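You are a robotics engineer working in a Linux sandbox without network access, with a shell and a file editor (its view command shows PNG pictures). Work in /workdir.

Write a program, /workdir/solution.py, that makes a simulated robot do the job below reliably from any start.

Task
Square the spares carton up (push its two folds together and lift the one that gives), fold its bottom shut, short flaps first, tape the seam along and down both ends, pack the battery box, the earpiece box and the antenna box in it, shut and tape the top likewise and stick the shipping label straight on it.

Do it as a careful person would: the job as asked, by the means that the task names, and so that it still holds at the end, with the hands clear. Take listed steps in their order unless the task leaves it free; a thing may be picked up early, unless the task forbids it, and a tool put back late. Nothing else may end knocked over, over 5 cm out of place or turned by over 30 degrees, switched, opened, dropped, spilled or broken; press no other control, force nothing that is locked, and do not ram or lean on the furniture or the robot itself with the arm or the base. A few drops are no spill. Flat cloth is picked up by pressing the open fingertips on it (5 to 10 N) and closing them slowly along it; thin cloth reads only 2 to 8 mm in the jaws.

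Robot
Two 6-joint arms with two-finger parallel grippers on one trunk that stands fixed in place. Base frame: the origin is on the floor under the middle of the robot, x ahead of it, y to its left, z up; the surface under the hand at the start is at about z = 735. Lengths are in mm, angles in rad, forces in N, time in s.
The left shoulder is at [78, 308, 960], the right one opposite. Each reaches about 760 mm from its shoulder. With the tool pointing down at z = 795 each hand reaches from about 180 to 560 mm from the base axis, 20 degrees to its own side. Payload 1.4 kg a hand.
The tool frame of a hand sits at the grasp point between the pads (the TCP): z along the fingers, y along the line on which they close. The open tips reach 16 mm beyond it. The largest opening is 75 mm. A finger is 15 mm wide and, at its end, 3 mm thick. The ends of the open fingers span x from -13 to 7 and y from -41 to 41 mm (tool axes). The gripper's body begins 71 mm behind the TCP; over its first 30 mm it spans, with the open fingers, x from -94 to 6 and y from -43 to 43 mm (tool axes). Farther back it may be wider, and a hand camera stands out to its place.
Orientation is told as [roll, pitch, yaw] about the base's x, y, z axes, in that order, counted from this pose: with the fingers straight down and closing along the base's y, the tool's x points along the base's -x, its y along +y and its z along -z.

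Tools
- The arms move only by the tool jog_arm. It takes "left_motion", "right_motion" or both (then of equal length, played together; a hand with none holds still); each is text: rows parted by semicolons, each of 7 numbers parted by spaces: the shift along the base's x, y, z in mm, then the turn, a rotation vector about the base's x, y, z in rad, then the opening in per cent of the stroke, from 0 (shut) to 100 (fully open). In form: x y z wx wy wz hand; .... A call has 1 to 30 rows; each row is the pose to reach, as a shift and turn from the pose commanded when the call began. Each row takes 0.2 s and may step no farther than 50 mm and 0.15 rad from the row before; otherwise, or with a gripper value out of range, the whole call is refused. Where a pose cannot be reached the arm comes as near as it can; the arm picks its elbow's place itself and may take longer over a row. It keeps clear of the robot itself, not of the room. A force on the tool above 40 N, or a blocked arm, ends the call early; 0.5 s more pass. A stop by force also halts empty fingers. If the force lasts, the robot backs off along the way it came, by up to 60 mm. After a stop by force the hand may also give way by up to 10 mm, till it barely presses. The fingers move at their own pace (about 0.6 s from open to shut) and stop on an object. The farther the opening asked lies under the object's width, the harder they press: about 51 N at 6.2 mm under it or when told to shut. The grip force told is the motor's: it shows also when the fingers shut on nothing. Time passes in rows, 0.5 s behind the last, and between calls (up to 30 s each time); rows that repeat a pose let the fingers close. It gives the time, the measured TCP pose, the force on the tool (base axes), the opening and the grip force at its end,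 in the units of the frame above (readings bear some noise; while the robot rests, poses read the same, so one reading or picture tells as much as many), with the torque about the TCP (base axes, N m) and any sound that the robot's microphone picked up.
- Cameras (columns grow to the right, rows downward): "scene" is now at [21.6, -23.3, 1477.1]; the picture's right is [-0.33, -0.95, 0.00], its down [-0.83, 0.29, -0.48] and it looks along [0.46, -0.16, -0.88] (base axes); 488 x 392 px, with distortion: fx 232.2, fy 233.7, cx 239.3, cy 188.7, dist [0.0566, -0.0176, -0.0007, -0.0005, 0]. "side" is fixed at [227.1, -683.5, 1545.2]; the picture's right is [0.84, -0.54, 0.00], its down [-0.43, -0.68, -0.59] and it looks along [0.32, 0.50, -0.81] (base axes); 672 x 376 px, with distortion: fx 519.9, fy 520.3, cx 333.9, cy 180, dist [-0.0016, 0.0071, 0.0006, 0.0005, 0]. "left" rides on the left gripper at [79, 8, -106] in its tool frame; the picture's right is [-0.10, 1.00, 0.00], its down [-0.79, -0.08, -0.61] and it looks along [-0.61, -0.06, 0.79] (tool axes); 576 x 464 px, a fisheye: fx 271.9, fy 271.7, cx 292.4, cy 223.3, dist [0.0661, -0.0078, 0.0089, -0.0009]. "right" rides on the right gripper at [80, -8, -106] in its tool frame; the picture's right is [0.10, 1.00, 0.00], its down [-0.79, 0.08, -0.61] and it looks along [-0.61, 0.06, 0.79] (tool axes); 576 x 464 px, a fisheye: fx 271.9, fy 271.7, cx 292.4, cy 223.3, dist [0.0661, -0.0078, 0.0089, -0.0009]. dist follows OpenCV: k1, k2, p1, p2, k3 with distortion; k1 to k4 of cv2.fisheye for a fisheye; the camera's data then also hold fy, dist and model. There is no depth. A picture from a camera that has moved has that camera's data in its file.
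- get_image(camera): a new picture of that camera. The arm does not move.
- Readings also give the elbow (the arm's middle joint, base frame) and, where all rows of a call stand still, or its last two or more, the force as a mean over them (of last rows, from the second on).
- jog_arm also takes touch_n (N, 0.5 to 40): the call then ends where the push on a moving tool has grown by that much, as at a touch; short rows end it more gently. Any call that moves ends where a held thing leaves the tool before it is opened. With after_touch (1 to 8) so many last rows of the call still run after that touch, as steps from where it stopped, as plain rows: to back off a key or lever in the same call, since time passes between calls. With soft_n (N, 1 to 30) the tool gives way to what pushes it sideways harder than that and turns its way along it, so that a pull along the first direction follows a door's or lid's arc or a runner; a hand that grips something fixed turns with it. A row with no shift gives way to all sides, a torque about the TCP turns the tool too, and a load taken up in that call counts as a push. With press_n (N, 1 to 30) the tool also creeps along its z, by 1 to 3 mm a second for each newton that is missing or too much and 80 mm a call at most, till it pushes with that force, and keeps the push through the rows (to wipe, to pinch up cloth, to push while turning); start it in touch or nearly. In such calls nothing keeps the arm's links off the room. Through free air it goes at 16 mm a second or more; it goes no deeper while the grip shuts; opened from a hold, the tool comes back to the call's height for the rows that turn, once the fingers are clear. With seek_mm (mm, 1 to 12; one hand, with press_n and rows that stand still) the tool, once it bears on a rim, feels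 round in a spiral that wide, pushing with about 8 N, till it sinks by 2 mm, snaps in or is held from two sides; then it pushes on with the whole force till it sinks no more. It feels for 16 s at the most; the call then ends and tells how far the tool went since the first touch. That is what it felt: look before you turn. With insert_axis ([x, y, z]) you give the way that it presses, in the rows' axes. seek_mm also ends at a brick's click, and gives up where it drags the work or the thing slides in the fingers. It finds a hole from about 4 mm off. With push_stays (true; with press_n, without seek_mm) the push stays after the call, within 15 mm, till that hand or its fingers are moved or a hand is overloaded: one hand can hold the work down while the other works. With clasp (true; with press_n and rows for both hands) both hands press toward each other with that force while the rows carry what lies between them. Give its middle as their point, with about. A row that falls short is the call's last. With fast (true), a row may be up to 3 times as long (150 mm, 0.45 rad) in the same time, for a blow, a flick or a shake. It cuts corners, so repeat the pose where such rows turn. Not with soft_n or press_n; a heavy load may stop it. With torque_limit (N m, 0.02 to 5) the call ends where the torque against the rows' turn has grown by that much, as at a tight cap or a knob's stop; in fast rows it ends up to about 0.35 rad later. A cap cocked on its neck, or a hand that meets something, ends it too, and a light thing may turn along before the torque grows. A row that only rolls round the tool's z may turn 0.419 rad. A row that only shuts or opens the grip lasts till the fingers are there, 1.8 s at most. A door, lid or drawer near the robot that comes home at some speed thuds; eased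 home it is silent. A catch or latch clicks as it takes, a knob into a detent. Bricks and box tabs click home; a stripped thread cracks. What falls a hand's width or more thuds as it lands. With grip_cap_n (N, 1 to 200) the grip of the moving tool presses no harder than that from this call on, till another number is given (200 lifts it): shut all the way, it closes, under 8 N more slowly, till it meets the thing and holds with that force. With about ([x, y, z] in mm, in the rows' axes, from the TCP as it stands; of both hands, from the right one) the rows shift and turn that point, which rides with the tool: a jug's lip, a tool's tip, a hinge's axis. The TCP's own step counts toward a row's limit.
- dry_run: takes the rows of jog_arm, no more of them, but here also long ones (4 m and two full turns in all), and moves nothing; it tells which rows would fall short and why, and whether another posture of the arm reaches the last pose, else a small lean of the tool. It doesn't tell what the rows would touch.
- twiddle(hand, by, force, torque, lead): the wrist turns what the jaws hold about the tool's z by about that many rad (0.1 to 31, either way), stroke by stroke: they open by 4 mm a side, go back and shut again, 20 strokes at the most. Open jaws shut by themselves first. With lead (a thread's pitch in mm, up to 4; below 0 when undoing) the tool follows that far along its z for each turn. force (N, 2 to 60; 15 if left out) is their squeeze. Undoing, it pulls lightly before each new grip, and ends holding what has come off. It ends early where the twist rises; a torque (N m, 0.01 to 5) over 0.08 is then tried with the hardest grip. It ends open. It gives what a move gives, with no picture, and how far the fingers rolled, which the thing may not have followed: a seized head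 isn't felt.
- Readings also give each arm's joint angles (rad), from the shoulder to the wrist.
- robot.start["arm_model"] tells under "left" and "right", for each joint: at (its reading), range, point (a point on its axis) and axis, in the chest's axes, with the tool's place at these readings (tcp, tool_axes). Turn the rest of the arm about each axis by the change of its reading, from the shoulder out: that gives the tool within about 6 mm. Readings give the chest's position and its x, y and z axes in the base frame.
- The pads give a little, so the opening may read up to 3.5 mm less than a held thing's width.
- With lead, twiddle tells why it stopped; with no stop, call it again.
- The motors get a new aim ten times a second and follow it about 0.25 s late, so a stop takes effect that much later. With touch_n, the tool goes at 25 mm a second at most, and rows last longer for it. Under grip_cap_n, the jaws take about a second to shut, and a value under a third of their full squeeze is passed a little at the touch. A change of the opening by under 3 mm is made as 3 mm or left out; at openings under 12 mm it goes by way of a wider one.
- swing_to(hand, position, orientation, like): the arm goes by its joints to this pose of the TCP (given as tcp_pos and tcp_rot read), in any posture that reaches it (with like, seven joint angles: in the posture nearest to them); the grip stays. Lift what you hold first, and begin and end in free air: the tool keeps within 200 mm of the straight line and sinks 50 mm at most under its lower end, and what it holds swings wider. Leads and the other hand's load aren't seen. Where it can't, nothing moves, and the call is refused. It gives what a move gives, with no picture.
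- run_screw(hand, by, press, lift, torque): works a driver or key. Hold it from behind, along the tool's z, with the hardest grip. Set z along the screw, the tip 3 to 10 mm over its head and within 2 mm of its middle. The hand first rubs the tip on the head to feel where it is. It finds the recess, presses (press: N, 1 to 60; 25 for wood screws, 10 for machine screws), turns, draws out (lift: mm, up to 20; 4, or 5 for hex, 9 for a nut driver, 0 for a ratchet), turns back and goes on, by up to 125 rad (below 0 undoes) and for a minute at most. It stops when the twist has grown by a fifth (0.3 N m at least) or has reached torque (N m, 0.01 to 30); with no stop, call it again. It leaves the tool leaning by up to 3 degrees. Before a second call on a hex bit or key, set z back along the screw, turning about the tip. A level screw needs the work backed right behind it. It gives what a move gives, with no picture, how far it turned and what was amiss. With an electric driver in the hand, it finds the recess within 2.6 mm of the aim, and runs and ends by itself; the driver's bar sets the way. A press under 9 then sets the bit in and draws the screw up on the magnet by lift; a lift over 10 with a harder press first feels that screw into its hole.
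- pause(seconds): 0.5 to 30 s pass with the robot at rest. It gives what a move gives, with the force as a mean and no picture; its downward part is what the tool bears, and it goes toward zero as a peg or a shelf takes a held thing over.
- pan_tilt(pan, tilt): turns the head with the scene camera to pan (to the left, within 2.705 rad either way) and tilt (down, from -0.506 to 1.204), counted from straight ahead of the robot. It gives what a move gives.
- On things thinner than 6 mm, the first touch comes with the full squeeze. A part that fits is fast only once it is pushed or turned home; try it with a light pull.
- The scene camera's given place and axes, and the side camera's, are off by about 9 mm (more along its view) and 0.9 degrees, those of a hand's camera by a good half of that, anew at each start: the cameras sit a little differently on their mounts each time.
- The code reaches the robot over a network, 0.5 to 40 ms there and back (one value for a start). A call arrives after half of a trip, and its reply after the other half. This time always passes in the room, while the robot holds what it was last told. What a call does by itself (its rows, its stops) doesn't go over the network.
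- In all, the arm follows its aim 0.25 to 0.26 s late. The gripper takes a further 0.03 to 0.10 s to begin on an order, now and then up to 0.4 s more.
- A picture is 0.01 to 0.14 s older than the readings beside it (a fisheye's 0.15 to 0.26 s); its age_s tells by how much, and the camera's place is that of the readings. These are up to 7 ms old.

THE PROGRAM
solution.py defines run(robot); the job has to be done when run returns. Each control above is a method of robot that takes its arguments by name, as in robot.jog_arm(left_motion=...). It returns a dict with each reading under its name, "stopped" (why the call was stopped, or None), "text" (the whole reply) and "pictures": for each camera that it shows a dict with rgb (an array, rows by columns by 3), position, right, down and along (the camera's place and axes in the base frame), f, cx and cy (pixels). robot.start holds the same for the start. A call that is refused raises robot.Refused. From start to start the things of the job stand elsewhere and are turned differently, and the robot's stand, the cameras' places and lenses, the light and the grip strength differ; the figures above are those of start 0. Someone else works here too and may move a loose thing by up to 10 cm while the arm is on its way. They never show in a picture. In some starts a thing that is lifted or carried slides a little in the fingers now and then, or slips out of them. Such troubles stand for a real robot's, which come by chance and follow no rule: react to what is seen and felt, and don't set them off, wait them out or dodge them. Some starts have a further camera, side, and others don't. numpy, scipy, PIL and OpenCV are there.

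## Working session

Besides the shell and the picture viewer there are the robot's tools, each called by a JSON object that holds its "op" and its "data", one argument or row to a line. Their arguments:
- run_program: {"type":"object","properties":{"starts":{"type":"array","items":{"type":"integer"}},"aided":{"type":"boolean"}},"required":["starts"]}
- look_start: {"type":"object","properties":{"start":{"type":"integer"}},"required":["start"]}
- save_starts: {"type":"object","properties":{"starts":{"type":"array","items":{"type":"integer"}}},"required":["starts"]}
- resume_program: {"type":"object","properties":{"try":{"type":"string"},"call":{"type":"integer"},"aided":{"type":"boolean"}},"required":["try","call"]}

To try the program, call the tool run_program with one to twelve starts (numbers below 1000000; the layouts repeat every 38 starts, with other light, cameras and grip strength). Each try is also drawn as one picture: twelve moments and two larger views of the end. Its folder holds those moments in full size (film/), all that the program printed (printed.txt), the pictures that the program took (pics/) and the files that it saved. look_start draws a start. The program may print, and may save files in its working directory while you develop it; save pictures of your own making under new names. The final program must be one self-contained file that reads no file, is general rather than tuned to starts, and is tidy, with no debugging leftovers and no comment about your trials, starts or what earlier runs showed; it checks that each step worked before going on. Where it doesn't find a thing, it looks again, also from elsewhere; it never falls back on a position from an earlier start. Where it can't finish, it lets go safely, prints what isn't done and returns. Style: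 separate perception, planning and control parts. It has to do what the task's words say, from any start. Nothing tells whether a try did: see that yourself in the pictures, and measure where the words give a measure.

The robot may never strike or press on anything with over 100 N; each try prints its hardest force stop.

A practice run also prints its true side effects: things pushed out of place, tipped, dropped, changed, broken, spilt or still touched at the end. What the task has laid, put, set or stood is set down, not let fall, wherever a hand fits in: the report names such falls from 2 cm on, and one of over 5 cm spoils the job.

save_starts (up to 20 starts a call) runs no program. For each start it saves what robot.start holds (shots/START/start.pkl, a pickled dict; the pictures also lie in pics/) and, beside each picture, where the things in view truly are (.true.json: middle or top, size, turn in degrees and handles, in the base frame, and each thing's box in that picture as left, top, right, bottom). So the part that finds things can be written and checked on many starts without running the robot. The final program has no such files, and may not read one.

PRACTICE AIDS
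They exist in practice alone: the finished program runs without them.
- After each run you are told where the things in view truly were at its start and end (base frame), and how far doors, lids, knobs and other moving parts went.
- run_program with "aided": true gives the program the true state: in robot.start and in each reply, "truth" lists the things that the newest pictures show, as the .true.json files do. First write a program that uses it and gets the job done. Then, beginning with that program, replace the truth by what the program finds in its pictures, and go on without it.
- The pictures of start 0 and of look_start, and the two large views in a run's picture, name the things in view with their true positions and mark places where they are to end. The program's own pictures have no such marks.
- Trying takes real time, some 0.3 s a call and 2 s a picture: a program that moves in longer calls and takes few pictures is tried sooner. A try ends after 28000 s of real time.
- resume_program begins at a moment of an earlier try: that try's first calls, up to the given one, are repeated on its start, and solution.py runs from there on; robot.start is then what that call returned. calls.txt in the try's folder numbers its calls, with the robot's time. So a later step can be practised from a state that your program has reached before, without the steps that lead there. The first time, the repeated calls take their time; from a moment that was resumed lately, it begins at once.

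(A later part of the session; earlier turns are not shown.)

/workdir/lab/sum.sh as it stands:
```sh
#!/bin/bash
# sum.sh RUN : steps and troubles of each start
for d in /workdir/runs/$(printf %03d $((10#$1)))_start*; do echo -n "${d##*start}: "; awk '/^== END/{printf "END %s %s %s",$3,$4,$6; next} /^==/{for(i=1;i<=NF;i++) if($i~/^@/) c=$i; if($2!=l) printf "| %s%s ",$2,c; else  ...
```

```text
truly, parts that move: spares carton left bottom flap turns from 90 (shut) to 0 (open) degrees: 0 at the start, -0.9 to 144.5 on the way, 89.8 at the end; spares carton front bottom flap turns from 90 (shut) to 0 (open) degrees: 0 at the start, -0.1 to 90.3 on the way, 90.1 at the end; spares carton left wall turns from 90 (shut) to 0 (open) degrees: 2 at the start, 2 to 131.5 on the way, 88.5 at the end; spares carton back bottom flap turns from 90 (shut) to 0 (open) degrees: 0 at the start, -9.5 to 90.3 on the way, 90.1 at the end; spares carton right bottom flap turns from 90 (shut) to 0 (open) degrees: -0 at the start, -0 to 146.6 on the way, 89.8 at the end; spares carton back wall turns from 90 (shut) to 0 (open) degrees: 178 at the start, 48.5 to 178 on the way, 91.5 at the end; spares carton left top flap turns from 90 (shut) to 0 (open) degrees: 0 at the start, 0 to 0 on the way, -0 at the end; spares carton front top flap turns from 90 (shut) to 0 (open) degrees: 0 at the start, -2.4 to 2.3 on the way, 0.3 at the end
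#499 Trouble: the antenna box is not between the fingers.
#525 Trouble: the antenna box is not between the fingers.
#551 Trouble: the antenna box is not between the fingers.

start 37: the program ran to its end; ended at 581 s after 322 calls; force stops 0; side effects: none; picture: runs/106_start37/film.png
truly, at the start (base frame, mm): spares carton middle [340.0, -128.0, 737.0], turned -86.0 degrees; battery box middle [299.0, 106.0, 749.0], turned 27.0 degrees; spares carton inside top [296.0, -131.0, 823.0], turned -86.0 degrees; earpiece box middle [467.0, 172.0, 751.0], turned 49.0 degrees; antenna box middle [343.0, 222.0, 748.0], turned -161.0 degrees; shipping label middle [602.0, 131.0, 810.0], turned -108.0 degrees; spares carton left wall middle [338.0, -93.0, 744.0], turned to 2.0 degrees (shut 90.0, open 0.0); spares carton left bottom flap middle [248.0, -99.0, 744.0], turned to 0.0 degrees (shut 90.0, open 0.0); spares carton front bottom flap middle [247.0, -134.0, 737.0], turned to 0.0 degrees (shut 90.0, open 0.0); spares carton left top flap middle [428.0, -87.0, 744.0], turned to 0.0 degrees (shut 90.0, open 0.0); spares carton front top flap middle [434.0, -122.0, 737.0], turned to 0.0 degrees (shut 90.0, open 0.0); spares carton back wall middle [351.0, -298.0, 747.0], turned to 178.0 degrees (shut 90.0, open 0.0); spares carton back bottom flap middle [258.0, -304.0, 747.0], turned to 0.0 degrees (shut 90.0, open 0.0); spares carton back top flap middle [445.0, -292.0, 747.0], turned to 0.0 degrees (shut 90.0, open 0.0); spares carton right wall middle [354.0, -333.0, 740.0], turned to 2.0 degrees (shut 90.0, open 0.0); spares carton right bottom flap middle [264.0, -339.0, 740.0], turned to -0.0 degrees (shut 90.0, open 0.0)
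truly, at the end (base frame, mm): spares carton middle [486.0, -54.0, 787.0], turned -62.0 degrees; battery box middle [299.0, 106.0, 749.0], turned 27.0 degrees; spares carton inside top [410.0, -95.0, 743.0], turned -62.0 degrees; earpiece box middle [467.0, 172.0, 751.0], turned 49.0 degrees; antenna box middle [343.0, 222.0, 748.0], turned -161.0 degrees; shipping label middle [602.0, 131.0, 810.0], turned -108.0 degrees; spares carton left wall middle [354.0, 10.0, 787.0], turned to 87.7 degrees (shut 90.0, open 0.0); spares carton left top flap middle [355.0, 9.0, 877.0], turned to 1.4 degrees (shut 90.0, open 0.0); spares carton left bottom flap middle [376.0, -27.0, 741.0], turned to 89.9 degrees (shut 90.0, open 0.0); spares carton front bottom flap middle [448.0, -74.0, 737.0], turned to 90.2 degrees (shut 90.0, open 0.0); spares carton back bottom flap middle [374.0, -121.0, 737.0], turned to 90.2 degrees (shut 90.0, open 0.0); spares carton back wall middle [336.0, -141.0, 787.0], turned to 92.3 degrees (shut 90.0, open 0.0); red tape gun middle [364.0, -583.0, 765.0], turned 41.0 degrees; spares carton front top flap middle [486.0, -54.0, 881.0], turned to 0.2 degrees (shut 90.0, open 0.0); spares carton back top flap middle [337.0, -140.0, 881.0], turned to 1.2 degrees (shut 90.0, open 0.0); spares carton right bottom flap middle [446.0, -168.0, 741.0], turned to 89.9 degrees (shut 90.0, open 0.0)
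truly, parts that move: spares carton left wall turns from 90 (shut) to 0 (open) degrees: 2 at the start, 2 to 135 on the way, 87.7 at the end; spares carton left bottom flap turns from 90 (shut) to 0 (open) degrees: 0 at the start, 0 to 148.5 on the way, 89.9 at the end; spares carton front bottom flap turns from 90 (shut) to 0 (open) degrees: 0 at the start, -0.2 to 90.3 on the way, 90.2 at the end; spares carton left top flap turns from 90 (shut) to 0 (open) degrees: 0 at the start, 0 to 8.4 on the way, 1.4 at the end; spares carton front top flap turns from 90 (shut) to 0 (open) degrees: 0 at the start, -2.3 to 3 on the way, 0.2 at the end; spares carton back wall turns from 90 (shut) to 0 (open) degrees: 178 at the start, 45 to 178 on the way, 92.3 at the end; spares carton back bottom flap turns from 90 (shut) to 0 (open) degrees: 0 at the start, -11.1 to 90.3 on the way, 90.2 at the end; spares carton back top flap turns from 90 (shut) to 0 (open) degrees: 0 at the start, 0 to 3.4 on the way, 1.2 at the end
#295 Trouble: a move ended early: left hand out of reach, approached as far as the arm can: row
#308 Trouble: a move ended early: left hand out of reach, approached as far as the arm can: row
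#321 Trouble: a move ended early: left hand out of reach, approached as far as the arm can: row

start 31: the program ran to its end; ended at 1130 s after 582 calls; force stops 0; side effects: none; picture: runs/106_start31/film.png
truly, at the start (base frame, mm): spares carton middle [511.0, -139.0, 737.0], turned -90.0 degrees; battery box middle [592.0, 181.0, 749.0], turned 49.0 degrees; spares carton inside top [466.0, -138.0, 823.0], turned -90.0 degrees; earpiece box middle [577.0, 54.0, 751.0], turned -124.0 degrees; antenna box middle [447.0, 90.0, 748.0], turned 91.0 degrees; shipping label middle [727.0, 145.0, 810.0], turned -81.0 degrees; spares carton front bottom flap middle [417.0, -138.0, 737.0], turned to 0.0 degrees (shut 90.0, open 0.0); spares carton left bottom flap middle [421.0, -103.0, 744.0], turned to 0.0 degrees (shut 90.0, open 0.0); spares carton back bottom flap middle [416.0, -308.0, 747.0], turned to 0.0 degrees (shut 90.0, open 0.0); spares carton left wall middle [511.0, -103.0, 744.0], turned to 2.0 degrees (shut 90.0, open 0.0); spares carton back wall middle [510.0, -308.0, 747.0], turned to 178.0 degrees (shut 90.0, open 0.0); spares carton front top flap middle [605.0, -139.0, 737.0], turned to 0.0 degrees (shut 90.0, open 0.0); spares carton left top flap middle [601.0, -104.0, 744.0], turned to 0.0 degrees (shut 90.0, open 0.0); spares carton back top flap middle [604.0, -309.0, 747.0], turned to 0.0 degrees (shut 90.0, open 0.0)
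truly, at the end (base frame, mm): spares carton middle [551.0, -97.0, 787.0], turned -41.0 degrees; battery box middle [462.0, -213.0, 755.0], turned 139.0 degrees; spares carton inside top [494.0, -162.0, 743.0], turned -41.0 degrees; earpiece box middle [545.0, -129.0, 757.0], turned 141.0 degrees; antenna box middle [490.0, -164.0, 755.0], turned 140.0 degrees; shipping label middle [524.0, -133.0, 840.0], turned -131.0 degrees; spares carton back wall middle [437.0, -228.0, 787.0], turned to 89.9 degrees (shut 90.0, open 0.0); spares carton back top flap middle [465.0, -195.0, 838.0], turned to 90.3 degrees (shut 90.0, open 0.0); spares carton right top flap middle [553.0, -213.0, 833.0], turned to 91.0 degrees (shut 90.0, open 0.0)
truly, parts that move: spares carton front bottom flap turns from 90 (shut) to 0 (open) degrees: 0 at the start, -0.7 to 90.3 on the way, 90 at the end; spares carton left bottom flap turns from 90 (shut) to 0 (open) degrees: 0 at the start, -0.6 to 146.5 on the way, 89.7 at the end; spares carton back bottom flap turns from 90 (shut) to 0 (open) degrees: 0 at the start, -9.5 to 90.3 on the way, 90 at the end; spares carton left wall turns from 90 (shut) to 0 (open) degrees: 2 at the start, 2 to 134.2 on the way, 90.1 at the end; spares carton back wall turns from 90 (shut) to 0 (open) degrees: 178 at the start, 45.8 to 178 on the way, 89.9 at the end; spares carton front top flap turns from 90 (shut) to 0 (open) degrees: 0 at the start, -3.1 to 90.4 on the way, 90.3 at the end; spares carton left top flap turns from 90 (shut) to 0 (open) degrees: 0 at the start, 0 to 150.8 on the way, 91.4 at the end; spares carton back top flap turns from 90 (shut) to 0 (open) degrees: 0 at the start, -1.3 to 90.4 on the way, 90.3 at the end
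#371 Trouble: the antenna box is not between the fingers.

start 2: the program ran to its end; ended at 1120 s after 565 calls; force stops 0; side effects: none; picture: runs/106_start2/film.png
truly, at the start (base frame, mm): spares carton middle [469.0, -236.0, 737.0], turned -99.0 degrees; battery box middle [399.0, -10.0, 749.0], turned -22.0 degrees; spares carton inside top [425.0, -229.0, 823.0], turned -99.0 degrees; earpiece box middle [375.0, 135.0, 751.0], turned -84.0 degrees; antenna box middle [530.0, -31.0, 748.0], turned -146.0 degrees; shipping label middle [665.0, 59.0, 810.0], turned -88.0 degrees; spares carton front bottom flap middle [377.0, -221.0, 737.0], turned to 0.0 degrees (shut 90.0, open 0.0); spares carton left bottom flap middle [386.0, -187.0, 744.0], turned to 0.0 degrees (shut 90.0, open 0.0); spares carton back bottom flap middle [350.0, -389.0, 747.0], turned to 0.0 degrees (shut 90.0, open 0.0); spares carton right bottom flap middle [348.0, -424.0, 740.0], turned to -0.0 degrees (shut 90.0, open 0.0); spares carton left wall middle [475.0, -201.0, 744.0], turned to 2.0 degrees (shut 90.0, open 0.0); spares carton back wall middle [442.0, -403.0, 747.0], turned to 178.0 degrees (shut 90.0, open 0.0); spares carton right wall middle [437.0, -438.0, 740.0], turned to 2.0 degrees (shut 90.0, open 0.0); spares carton left top flap middle [564.0, -215.0, 744.0], turned to 0.0 degrees (shut 90.0, open 0.0); spares carton front top flap middle [562.0, -251.0, 737.0], turned to 0.0 degrees (shut 90.0, open 0.0); spares carton back top flap middle [535.0, -418.0, 747.0], turned to 0.0 degrees (shut 90.0, open 0.0)
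truly, at the end (base frame, mm): spares carton middle [541.0, -122.0, 787.0], turned -43.0 degrees; battery box middle [451.0, -238.0, 755.0], turned -43.0 degrees; spares carton inside top [482.0, -186.0, 743.0], turned -43.0 degrees; earpiece box middle [532.0, -155.0, 757.0], turned -37.0 degrees; antenna box middle [481.0, -191.0, 755.0], turned 140.0 degrees; shipping label middle [519.0, -157.0, 840.0], turned -133.0 degrees; spares carton back wall middle [426.0, -252.0, 787.0], turned to 91.3 degrees (shut 90.0, open 0.0); spares carton back top flap middle [455.0, -220.0, 838.0], turned to 90.2 degrees (shut 90.0, open 0.0); red tape gun middle [590.0, -591.0, 764.0], turned 18.0 degrees; spares carton right top flap middle [540.0, -241.0, 834.0], turned to 90.0 degrees (shut 90.0, open 0.0); spares carton right wall middle [573.0, -270.0, 787.0], turned to 88.7 degrees (shut 90.0, open 0.0); spares carton back bottom flap middle [455.0, -220.0, 737.0], turned to 90.0 degrees (shut 90.0, open 0.0)
truly, parts that move: spares carton front bottom flap turns from 90 (shut) to 0 (open) degrees: 0 at the start, -0.1 to 90.3 on the way, 90 at the end; spares carton left bottom flap turns from 90 (shut) to 0 (open) degrees: 0 at the start, -0.5 to 146.7 on the way, 89.7 at the end; spares carton back bottom flap turns from 90 (shut) to 0 (open) degrees: 0 at the start, -10.4 to 90.3 on the way, 90 at the end; spares carton right bottom flap turns from 90 (shut) to 0 (open) degrees: -0 at the start, -0 to 149.7 on the way, 89.7 at the end; spares carton left wall turns from 90 (shut) to 0 (open) degrees: 2 at the start, 2 to 135 on the way, 88.7 at the end; spares carton back wall turns from 90 (shut) to 0 (open) degrees: 178 at the start, 45 to 178 on the way, 91.3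 at the end; spares carton right wall turns from 90 (shut) to 0 (open) degrees: 2 at the start, 2 to 135 on the way, 88.7 at the end; spares carton left top flap turns from 90 (shut) to 0 (open) degrees: 0 at the start, 0 to 145.8 on the way, 90 at the end

start 1: the program ran to its end; ended at 1074 s after 557 calls; force stops 0; side effects: none; picture: runs/106_start1/film.png
truly, at the start (base frame, mm): battery box middle [393.0, 47.0, 749.0], turned 164.0 degrees; spares carton inside top [483.0, -117.0, 823.0], turned -118.0 degrees; earpiece box middle [531.0, 100.0, 751.0], turned 120.0 degrees; antenna box middle [410.0, 171.0, 748.0], turned 145.0 degrees; shipping label middle [673.0, 112.0, 810.0], turned -71.0 degrees; spares carton back bottom flap middle [360.0, -244.0, 747.0], turned to 0.0 degrees (shut 90.0, open 0.0); spares carton front bottom flap middle [440.0, -94.0, 737.0], turned to 0.0 degrees (shut 90.0, open 0.0); spares carton left bottom flap middle [460.0, -65.0, 744.0], turned to 0.0 degrees (shut 90.0, open 0.0); spares carton right bottom flap middle [347.0, -277.0, 740.0], turned to -0.0 degrees (shut 90.0, open 0.0); spares carton back wall middle [443.0, -288.0, 747.0], turned to 178.0 degrees (shut 90.0, open 0.0); spares carton left wall middle [539.0, -107.0, 744.0], turned to 2.0 degrees (shut 90.0, open 0.0); spares carton right wall middle [426.0, -319.0, 740.0], turned to 2.0 degrees (shut 90.0, open 0.0); spares carton back top flap middle [525.0, -332.0, 747.0], turned to 0.0 degrees (shut 90.0, open 0.0); spares carton front top flap middle [605.0, -183.0, 737.0], turned to 0.0 degrees (shut 90.0, open 0.0); spares carton left top flap middle [619.0, -150.0, 744.0], turned to 0.0 degrees (shut 90.0, open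 0.0); spares carton right top flap middle [505.0, -362.0, 740.0], turned to -0.0 degrees (shut 90.0, open 0.0)
truly, at the end (base frame, mm): spares carton middle [552.0, -109.0, 787.0], turned -44.0 degrees; battery box middle [454.0, -215.0, 755.0], turned 134.0 degrees; spares carton inside top [492.0, -171.0, 743.0], turned -44.0 degrees; earpiece box middle [544.0, -138.0, 757.0], turned 136.0 degrees; antenna box middle [486.0, -171.0, 755.0], turned 139.0 degrees; shipping label middle [522.0, -138.0, 840.0], turned -135.0 degrees; red tape gun middle [521.0, -520.0, 764.0], turned 4.0 degrees; spares carton back wall middle [427.0, -229.0, 787.0], turned to 88.0 degrees (shut 90.0, open 0.0); spares carton back top flap middle [457.0, -198.0, 838.0], turned to 90.2 degrees (shut 90.0, open 0.0); spares carton right top flap middle [547.0, -223.0, 833.0], turned to 91.5 degrees (shut 90.0, open 0.0)
truly, parts that move: spares carton back bottom flap turns from 90 (shut) to 0 (open) degrees: 0 at the start, -9.9 to 90.3 on the way, 90 at the end; spares carton front bottom flap turns from 90 (shut) to 0 (open) degrees: 0 at the start, -0.1 to 90.3 on the way, 90 at the end; spares carton left bottom flap turns from 90 (shut) to 0 (open) degrees: 0 at the start, -1.5 to 149.1 on the way, 89.7 at the end; spares carton right bottom flap turns from 90 (shut) to 0 (open) degrees: -0 at the start, -0 to 149.1 on the way, 89.7 at the end; spares carton back wall turns from 90 (shut) to 0 (open) degrees: 178 at the start, 45 to 178 on the way, 88 at the end; spares carton left wall turns from 90 (shut) to 0 (open) degrees: 2 at the start, 2 to 135 on the way, 92 at the end; spares carton right wall turns from 90 (shut) to 0 (open) degrees: 2 at the start, 2 to 135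 on the way, 92 at the end; spares carton back top flap turns from 90 (shut) to 0 (open) degrees: 0 at the start, -2.9 to 90.3 on the way, 90.2 at the end
#321 Trouble: the battery box is not between the fingers.

start 4: the program ran to its end; ended at 1218 s after 575 calls; force stops 0; side effects: none; picture: runs/106_start4/film.png
truly, at the start (base frame, mm): spares carton middle [378.0, -79.0, 737.0], turned -73.0 degrees; battery box middle [313.0, 308.0, 749.0], turned -88.0 degrees; spares carton inside top [336.0, -92.0, 823.0], turned -73.0 degrees; earpiece box middle [397.0, 179.0, 751.0], turned 120.0 degrees; antenna box middle [423.0, 290.0, 748.0], turned -28.0 degrees; shipping label middle [558.0, 172.0, 810.0], turned -64.0 degrees; spares carton left bottom flap middle [282.0, -72.0, 744.0], turned to 0.0 degrees (shut 90.0, open 0.0); spares carton left wall middle [368.0, -45.0, 744.0], turned to 2.0 degrees (shut 90.0, open 0.0); spares carton front bottom flap middle [289.0, -107.0, 737.0], turned to 0.0 degrees (shut 90.0, open 0.0); spares carton left top flap middle [454.0, -19.0, 744.0], turned to 0.0 degrees (shut 90.0, open 0.0); spares carton front top flap middle [468.0, -51.0, 737.0], turned to 0.0 degrees (shut 90.0, open 0.0); spares carton back bottom flap middle [339.0, -269.0, 747.0], turned to 0.0 degrees (shut 90.0, open 0.0); spares carton back wall middle [428.0, -241.0, 747.0], turned to 178.0 degrees (shut 90.0, open 0.0); spares carton right bottom flap middle [353.0, -301.0, 740.0], turned to -0.0 degrees (shut 90.0, open 0.0); spares carton right wall middle [439.0, -275.0, 740.0], turned to 2.0 degrees (shut 90.0, open 0.0); spares carton back top flap middle [518.0, -214.0, 747.0], turned to 0.0 degrees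 (shut 90.0, open 0.0)
truly, at the end (base frame, mm): spares carton middle [543.0, -91.0, 787.0], turned -43.0 degrees; battery box middle [460.0, -213.0, 755.0], turned 137.0 degrees; spares carton inside top [484.0, -155.0, 743.0], turned -43.0 degrees; earpiece box middle [535.0, -124.0, 757.0], turned 137.0 degrees; antenna box middle [485.0, -156.0, 755.0], turned -43.0 degrees; shipping label middle [558.0, 172.0, 810.0], turned -64.0 degrees; red tape gun middle [432.0, -537.0, 765.0], turned 42.0 degrees; spares carton back top flap middle [425.0, -218.0, 881.0], turned to 0.3 degrees (shut 90.0, open 0.0); label feeder middle [581.0, 184.0, 772.0], turned -64.0 degrees; spares carton back wall middle [425.0, -219.0, 787.0], turned to 90.3 degrees (shut 90.0, open 0.0); spares carton right top flap middle [541.0, -209.0, 836.0], turned to 87.4 degrees (shut 90.0, open 0.0)
truly, parts that move: spares carton left bottom flap turns from 90 (shut) to 0 (open) degrees: 0 at the start, -0.8 to 149.6 on the way, 89.7 at the end; spares carton left wall turns from 90 (shut) to 0 (open) degrees: 2 at the start, 2 to 135 on the way, 89.7 at the end; spares carton front bottom flap turns from 90 (shut) to 0 (open) degrees: 0 at the start, -0.2 to 90.3 on the way, 90 at the end; spares carton left top flap turns from 90 (shut) to 0 (open) degrees: 0 at the start, 0 to 150.4 on the way, 91.5 at the end; spares carton front top flap turns from 90 (shut) to 0 (open) degrees: 0 at the start, -2.8 to 90.3 on the way, 52.9 at the end; spares carton back bottom flap turns from 90 (shut) to 0 (open) degrees: 0 at the start, -10.6 to 90.3 on the way, 90 at the end; spares carton back wall turns from 90 (shut) to 0 (open) degrees: 178 at the start, 45 to 178 on the way, 90.3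 at the end; spares carton right bottom flap turns from 90 (shut) to 0 (open) degrees: -0 at the start, -0 to 147.5 on the way, 89.7 at the end
#385 Trouble: the antenna box is not between the fingers.
#449 Trouble: the back flap does not give.
#510 Trouble: the back flap does not give.

start 5: the program ran to its end; ended at 1118 s after 571 calls; force stops 0; side effects: none; picture: runs/106_start5/film.png
truly, at the start (base frame, mm): spares carton middle [450.0, -145.0, 737.0], turned -90.0 degrees; battery box middle [317.0, 175.0, 749.0], turned -114.0 degrees; spares carton inside top [405.0, -145.0, 823.0], turned -90.0 degrees; earpiece box middle [499.0, 41.0, 751.0], turned -142.0 degrees; antenna box middle [459.0, 160.0, 748.0], turned 20.0 degrees; shipping label middle [600.0, 100.0, 810.0], turned -90.0 degrees; spares carton left bottom flap middle [360.0, -110.0, 744.0], turned to 0.0 degrees (shut 90.0, open 0.0); spares carton front bottom flap middle [356.0, -145.0, 737.0], turned to 0.0 degrees (shut 90.0, open 0.0); spares carton left wall middle [450.0, -110.0, 744.0], turned to 2.0 degrees (shut 90.0, open 0.0); spares carton back bottom flap middle [356.0, -315.0, 747.0], turned to 0.0 degrees (shut 90.0, open 0.0); spares carton left top flap middle [540.0, -110.0, 744.0], turned to 0.0 degrees (shut 90.0, open 0.0); spares carton back wall middle [450.0, -315.0, 747.0], turned to 178.0 degrees (shut 90.0, open 0.0); spares carton right bottom flap middle [360.0, -350.0, 740.0], turned to -0.0 degrees (shut 90.0, open 0.0); spares carton front top flap middle [544.0, -145.0, 737.0], turned to 0.0 degrees (shut 90.0, open 0.0); label feeder middle [626.0, 100.0, 772.0], turned -90.0 degrees; spares carton right wall middle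 [450.0, -350.0, 740.0], turned to 2.0 degrees (shut 90.0, open 0.0)
truly, at the end (base frame, mm): spares carton middle [536.0, -102.0, 787.0], turned -44.0 degrees; battery box middle [446.0, -218.0, 755.0], turned 136.0 degrees; spares carton inside top [476.0, -165.0, 743.0], turned -44.0 degrees; earpiece box middle [528.0, -134.0, 757.0], turned 139.0 degrees; antenna box middle [478.0, -169.0, 755.0], turned -44.0 degrees; shipping label middle [508.0, -135.0, 840.0], turned -134.0 degrees; red tape gun middle [464.0, -570.0, 764.0], turned 10.0 degrees; spares carton back wall middle [420.0, -232.0, 787.0], turned to 92.1 degrees (shut 90.0, open 0.0); spares carton back top flap middle [450.0, -201.0, 838.0], turned to 90.2 degrees (shut 90.0, open 0.0); spares carton right top flap middle [534.0, -223.0, 834.0], turned to 90.5 degrees (shut 90.0, open 0.0)
truly, parts that move: spares carton left bottom flap turns from 90 (shut) to 0 (open) degrees: 0 at the start, -1.3 to 146.1 on the way, 89.7 at the end; spares carton front bottom flap turns from 90 (shut) to 0 (open) degrees: 0 at the start, -0.3 to 90.3 on the way, 90 at the end; spares carton left wall turns from 90 (shut) to 0 (open) degrees: 2 at the start, 2 to 135 on the way, 87.9 at the end; spares carton back bottom flap turns from 90 (shut) to 0 (open) degrees: 0 at the start, -9.4 to 90.3 on the way, 90 at the end; spares carton left top flap turns from 90 (shut) to 0 (open) degrees: 0 at the start, 0 to 147.6 on the way, 90 at the end; spares carton back wall turns from 90 (shut) to 0 (open) degrees: 178 at the start, 45 to 178 on the way, 92.1 at the end; spares carton right bottom flap turns from 90 (shut) to 0 (open) degrees: -0 at the start, -0 to 140.4 on the way, 89.7 at the end; spares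 carton front top flap turns from 90 (shut) to 0 (open) degrees: 0 at the start, -3 to 90.3 on the way, 90 at the end
#342 Trouble: the earpiece box is not between the fingers.

start 6: the program ran to its end; ended at 1092 s after 539 calls; force stops 0; side effects: none; picture: runs/106_start6/film.png
truly, at the start (base frame, mm): spares carton middle [471.0, -204.0, 737.0], turned -91.0 degrees; battery box middle [416.0, 49.0, 749.0], turned 176.0 degrees; spares carton inside top [427.0, -203.0, 823.0], turned -91.0 degrees; earpiece box middle [546.0, -18.0, 751.0], turned 176.0 degrees; antenna box middle [567.0, 146.0, 748.0], turned -29.0 degrees; shipping label middle [679.0, 94.0, 810.0], turned -89.0 degrees; spares carton left bottom flap middle [382.0, -167.0, 744.0], turned to 0.0 degrees (shut 90.0, open 0.0); spares carton front bottom flap middle [377.0, -202.0, 737.0], turned to 0.0 degrees (shut 90.0, open 0.0); spares carton left wall middle [472.0, -169.0, 744.0], turned to 2.0 degrees (shut 90.0, open 0.0); spares carton back bottom flap middle [374.0, -372.0, 747.0], turned to 0.0 degrees (shut 90.0, open 0.0); spares carton back wall middle [468.0, -374.0, 747.0], turned to 178.0 degrees (shut 90.0, open 0.0); spares carton right bottom flap middle [377.0, -407.0, 740.0], turned to -0.0 degrees (shut 90.0, open 0.0); spares carton left top flap middle [562.0, -171.0, 744.0], turned to 0.0 degrees (shut 90.0, open 0.0); spares carton front top flap middle [565.0, -206.0, 737.0], turned to 0.0 degrees (shut 90.0, open 0.0); spares carton right wall middle [467.0, -409.0, 740.0], turned to 2.0 degrees (shut 90.0, open 0.0); spares carton back top flap middle [561.0, -376.0, 747.0], turned to 0.0 degrees (shut 90.0, open 0.0)
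truly, at the end (base frame, mm): spares carton middle [539.0, -122.0, 787.0], turned -42.0 degrees; battery box middle [448.0, -237.0, 755.0], turned 138.0 degrees; spares carton inside top [480.0, -186.0, 743.0], turned -42.0 degrees; earpiece box middle [531.0, -156.0, 757.0], turned 144.0 degrees; antenna box middle [477.0, -189.0, 755.0], turned -42.0 degrees; shipping label middle [514.0, -154.0, 840.0], turned -132.0 degrees; red tape gun middle [552.0, -568.0, 764.0], turned 1.0 degrees; spares carton back wall middle [423.0, -252.0, 787.0], turned to 90.8 degrees (shut 90.0, open 0.0); spares carton back top flap middle [452.0, -220.0, 838.0], turned to 90.2 degrees (shut 90.0, open 0.0); spares carton right top flap middle [539.0, -240.0, 834.0], turned to 90.6 degrees (shut 90.0, open 0.0); spares carton right wall middle [571.0, -269.0, 787.0], turned to 89.2 degrees (shut 90.0, open 0.0); spares carton back bottom flap middle [452.0, -220.0, 737.0], turned to 90.0 degrees (shut 90.0, open 0.0)
truly, parts that move: spares carton left bottom flap turns from 90 (shut) to 0 (open) degrees: 0 at the start, -1.5 to 147.9 on the way, 89.7 at the end; spares carton front bottom flap turns from 90 (shut) to 0 (open) degrees: 0 at the start, -1 to 90.3 on the way, 90 at the end; spares carton left wall turns from 90 (shut) to 0 (open) degrees: 2 at the start, 2 to 135 on the way, 89.2 at the end; spares carton back bottom flap turns from 90 (shut) to 0 (open) degrees: 0 at the start, -11 to 90.3 on the way, 90 at the end; spares carton back wall turns from 90 (shut) to 0 (open) degrees: 178 at the start, 45 to 178 on the way, 90.8 at the end; spares carton right bottom flap turns from 90 (shut) to 0 (open) degrees: -0 at the start, -0 to 142.8 on the way, 89.7 at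 the end; spares carton left top flap turns from 90 (shut) to 0 (open) degrees: 0 at the start, 0 to 147.9 on the way, 90.5 at the end; spares carton front top flap turns from 90 (shut) to 0 (open) degrees: 0 at the start, -2.5 to 90.3 on the way, 90.3 at the end

start 7: the program ran to its end; ended at 1138 s after 563 calls; force stops 0; side effects: none; picture: runs/106_start7/film.png
truly, at the start (base frame, mm): spares carton middle [516.0, -115.0, 737.0], turned -98.0 degrees; battery box middle [405.0, 62.0, 749.0], turned -1.0 degrees; spares carton inside top [472.0, -109.0, 823.0], turned -98.0 degrees; earpiece box middle [508.0, 115.0, 751.0], turned -28.0 degrees; antenna box middle [386.0, 197.0, 748.0], turned 42.0 degrees; shipping label middle [688.0, 81.0, 810.0], turned -109.0 degrees; spares carton front bottom flap middle [423.0, -103.0, 737.0], turned to 0.0 degrees (shut 90.0, open 0.0); spares carton back bottom flap middle [401.0, -271.0, 747.0], turned to 0.0 degrees (shut 90.0, open 0.0); spares carton left bottom flap middle [431.0, -69.0, 744.0], turned to 0.0 degrees (shut 90.0, open 0.0); spares carton back wall middle [494.0, -284.0, 747.0], turned to 178.0 degrees (shut 90.0, open 0.0); spares carton left wall middle [521.0, -80.0, 744.0], turned to 2.0 degrees (shut 90.0, open 0.0); spares carton front top flap middle [609.0, -128.0, 737.0], turned to 0.0 degrees (shut 90.0, open 0.0); spares carton back top flap middle [587.0, -296.0, 747.0], turned to 0.0 degrees (shut 90.0, open 0.0); spares carton left top flap middle [610.0, -92.0, 744.0], turned to 0.0 degrees (shut 90.0, open 0.0)
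truly, at the end (base frame, mm): spares carton middle [538.0, -102.0, 787.0], turned -43.0 degrees; battery box middle [449.0, -219.0, 755.0], turned -43.0 degrees; spares carton inside top [478.0, -166.0, 743.0], turned -43.0 degrees; earpiece box middle [532.0, -134.0, 757.0], turned -42.0 degrees; antenna box middle [479.0, -171.0, 755.0], turned -41.0 degrees; shipping label middle [512.0, -134.0, 840.0], turned -133.0 degrees; spares carton back wall middle [424.0, -233.0, 787.0], turned to 92.3 degrees (shut 90.0, open 0.0); spares carton back top flap middle [453.0, -202.0, 838.0], turned to 90.2 degrees (shut 90.0, open 0.0); red tape gun middle [617.0, -546.0, 764.0], turned 7.0 degrees; spares carton right top flap middle [537.0, -223.0, 834.0], turned to 90.5 degrees (shut 90.0, open 0.0)
truly, parts that move: spares carton front bottom flap turns from 90 (shut) to 0 (open) degrees: 0 at the start, -0.5 to 90.3 on the way, 90 at the end; spares carton back bottom flap turns from 90 (shut) to 0 (open) degrees: 0 at the start, -10.4 to 90.3 on the way, 90 at the end; spares carton left bottom flap turns from 90 (shut) to 0 (open) degrees: 0 at the start, -1.5 to 148.9 on the way, 89.7 at the end; spares carton back wall turns from 90 (shut) to 0 (open) degrees: 178 at the start, 45 to 178 on the way, 92.3 at the end; spares carton left wall turns from 90 (shut) to 0 (open) degrees: 2 at the start, 2 to 135 on the way, 87.7 at the end; spares carton front top flap turns from 90 (shut) to 0 (open) degrees: 0 at the start, -2.3 to 90.3 on the way, 90.3 at the end; spares carton back top flap turns from 90 (shut) to 0 (open) degrees: 0 at the start, -4.1 to 90.3 on the way, 90.2 at the end; spares carton left top flap turns from 90 (shut) to 0 (open) degrees: 0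 at the start, 0 to 148.2 on the way, 90.3 at the end
#347 Trouble: the earpiece box is not between the fingers.

start 8: the program ran to its end; ended at 1079 s after 545 calls; force stops 0; side effects: none; picture: runs/106_start8/film.png
truly, at the start (base frame, mm): spares carton middle [450.0, -195.0, 737.0], turned -90.0 degrees; battery box middle [331.0, 51.0, 749.0], turned -3.0 degrees; spares carton inside top [405.0, -195.0, 823.0], turned -90.0 degrees; earpiece box middle [438.0, 29.0, 751.0], turned 89.0 degrees; antenna box middle [401.0, 153.0, 748.0], turned -157.0 degrees; shipping label middle [600.0, 50.0, 810.0], turned -90.0 degrees; spares carton front bottom flap middle [356.0, -195.0, 737.0], turned to 0.0 degrees (shut 90.0, open 0.0); spares carton left bottom flap middle [360.0, -160.0, 744.0], turned to 0.0 degrees (shut 90.0, open 0.0); spares carton back bottom flap middle [356.0, -365.0, 747.0], turned to 0.0 degrees (shut 90.0, open 0.0); spares carton left wall middle [450.0, -160.0, 744.0], turned to 2.0 degrees (shut 90.0, open 0.0); spares carton right bottom flap middle [360.0, -400.0, 740.0], turned to -0.0 degrees (shut 90.0, open 0.0); spares carton back wall middle [450.0, -365.0, 747.0], turned to 178.0 degrees (shut 90.0, open 0.0); spares carton right wall middle [450.0, -400.0, 740.0], turned to 2.0 degrees (shut 90.0, open 0.0); spares carton left top flap middle [540.0, -160.0, 744.0], turned to 0.0 degrees (shut 90.0, open 0.0); spares carton front top flap middle [544.0, -195.0, 737.0], turned to 0.0 degrees (shut 90.0, open 0.0); label feeder middle [626.0, 50.0, 772.0], turned -90.0 degrees
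truly, at the end (base frame, mm): spares carton middle [537.0, -121.0, 787.0], turned -43.0 degrees; battery box middle [447.0, -236.0, 755.0], turned -43.0 degrees; spares carton inside top [479.0, -185.0, 743.0], turned -43.0 degrees; earpiece box middle [532.0, -155.0, 757.0], turned 139.0 degrees; antenna box middle [478.0, -191.0, 755.0], turned 140.0 degrees; shipping label middle [514.0, -155.0, 840.0], turned -133.0 degrees; red tape gun middle [464.0, -612.0, 764.0], turned 11.0 degrees; spares carton back wall middle [422.0, -251.0, 787.0], turned to 91.0 degrees (shut 90.0, open 0.0); spares carton back top flap middle [451.0, -219.0, 838.0], turned to 90.2 degrees (shut 90.0, open 0.0); spares carton right top flap middle [537.0, -240.0, 834.0], turned to 90.8 degrees (shut 90.0, open 0.0); spares carton right wall middle [569.0, -269.0, 787.0], turned to 89.0 degrees (shut 90.0, open 0.0); spares carton back bottom flap middle [451.0, -219.0, 737.0], turned to 90.0 degrees (shut 90.0, open 0.0)
truly, parts that move: spares carton front bottom flap turns from 90 (shut) to 0 (open) degrees: 0 at the start, -0.3 to 90.3 on the way, 90 at the end; spares carton left bottom flap turns from 90 (shut) to 0 (open) degrees: 0 at the start, -1.5 to 145.2 on the way, 89.7 at the end; spares carton back bottom flap turns from 90 (shut) to 0 (open) degrees: 0 at the start, -10.4 to 90.3 on the way, 90 at the end; spares carton left wall turns from 90 (shut) to 0 (open) degrees: 2 at the start, 2 to 135 on the way, 89 at the end; spares carton right bottom flap turns from 90 (shut) to 0 (open) degrees: -0 at the start, -0 to 143.9 on the way, 89.7 at the end; spares carton back wall turns from 90 (shut) to 0 (open) degrees: 178 at the start, 45 to 178 on the way, 91 at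 the end; spares carton right wall turns from 90 (shut) to 0 (open) degrees: 2 at the start, 2 to 135 on the way, 89 at the end; spares carton left top flap turns from 90 (shut) to 0 (open) degrees: 0 at the start, 0 to 148.8 on the way, 90.8 at the end
```

```bash
cd /workdir; cp -r src tmp/src_106; ls runs | tail -14; export OMP_NUM_THREADS=1 PYTHONPATH=$PYTHONPATH:lab:tmp; lab/sum.sh 106 | sed -E 's/( @[0-9]+)+ \|/ |/g'
```

```text
104_start37
105_start37
106_start1
106_start18
106_start2
106_start27
106_start31
106_start34
106_start37
106_start4
106_start5
106_start6
106_start7
106_start8
1: | 1@66 | 2@77 | 3@147 | 4@156 | 5@205 | 6@265 | 7@311 [the battery box is not between the fingers.] | 8@408 | 9@458 | 10@518 | 11@544 @554 END @556 t1071 real1249
18: | 1@66 | 2@86 | 3@174 | 4@183 | 5@232 | 6@304 | 7@350 @408 @477 [the antenna box is not between the fingers.] @503 [the antenna box is not between the fingers.] @529 [the antenna box is not between the fingers.] END @551 t917 real1004
2: | 1@66 | 2@77 | 3@147 | 4@156 | 5@206 | 6@266 | 7@312 | 8@406 | 9@464 | 10@526 | 11@552 @562 END @564 t1117 real1262
27: | 1@66 | 2@77 @87 @102 [the hands have no room to square the carton up.] @108 [the hands have no room to square the carton up.] @112 [the hands have no room to square the carton up.] END @116 t143 real240
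31: | 1@66 | 2@77 | 3@142 | 4@151 | 5@201 | 6@261 | 7@307 @328 @364 [the antenna box is not between the fingers.] | 8@409 | 9@461 | 10@521 | 11@547 @558 @569 @579 END @581 t1127 real1312
34: | 1@66 | 2@77 | 3@196 | 4@205 | 5@262 | 6@322 | 7@368 | 8@445 | 9@503 | 10@563 | 11@604 @614 END @616 t1234 real1403
37: | 1@66 | 2@77 | 3@125 | 4@134 | 5@183 | 6@242 | 7@288 [a move ended early: left hand out of reach, approached as far as the a] @300 [a move ended early: left hand out of reach, approached as far as the a] @313 [a move ended early: left hand out of reach, approached as far as the a] END @321 t578 real699
4: | 1@66 | 2@77 | 3@152 | 4@161 | 5@211 | 6@272 | 7@318 @339 @375 [the antenna box is not between the fingers.] | 8@414 @424 @435 @443 [the back flap does not give.] @453 @460 @470 @480 @488 @496 @504 [the back flap does not give.] @514 @521 @529 @539 @547 @555 @563 [Not done: fold the top shut; tape the top; stick the label on; put the] END @574 t1216 real1337
5: | 1@66 | 2@77 | 3@147 | 4@156 | 5@205 | 6@267 | 7@313 @334 [the earpiece box is not between the fingers.] | 8@411 | 9@469 | 10@532 | 11@558 @568 END @570 t1115 real1324
6: | 1@66 | 2@77 | 3@131 | 4@140 | 5@197 | 6@256 | 7@302 | 8@379 | 9@437 | 10@500 | 11@526 @536 END @538 t1090 real1273
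7: | 1@66 | 2@77 | 3@147 | 4@156 | 5@213 | 6@272 | 7@318 @339 [the earpiece box is not between the fingers.] | 8@406 | 9@464 | 10@524 | 11@550 @560 END @562 t1135 real1303
8: | 1@66 | 2@77 | 3@147 | 4@156 | 5@205 | 6@264 | 7@310 | 8@387 | 9@445 | 10@506 | 11@532 @542 END @544 t1076 real1265
```

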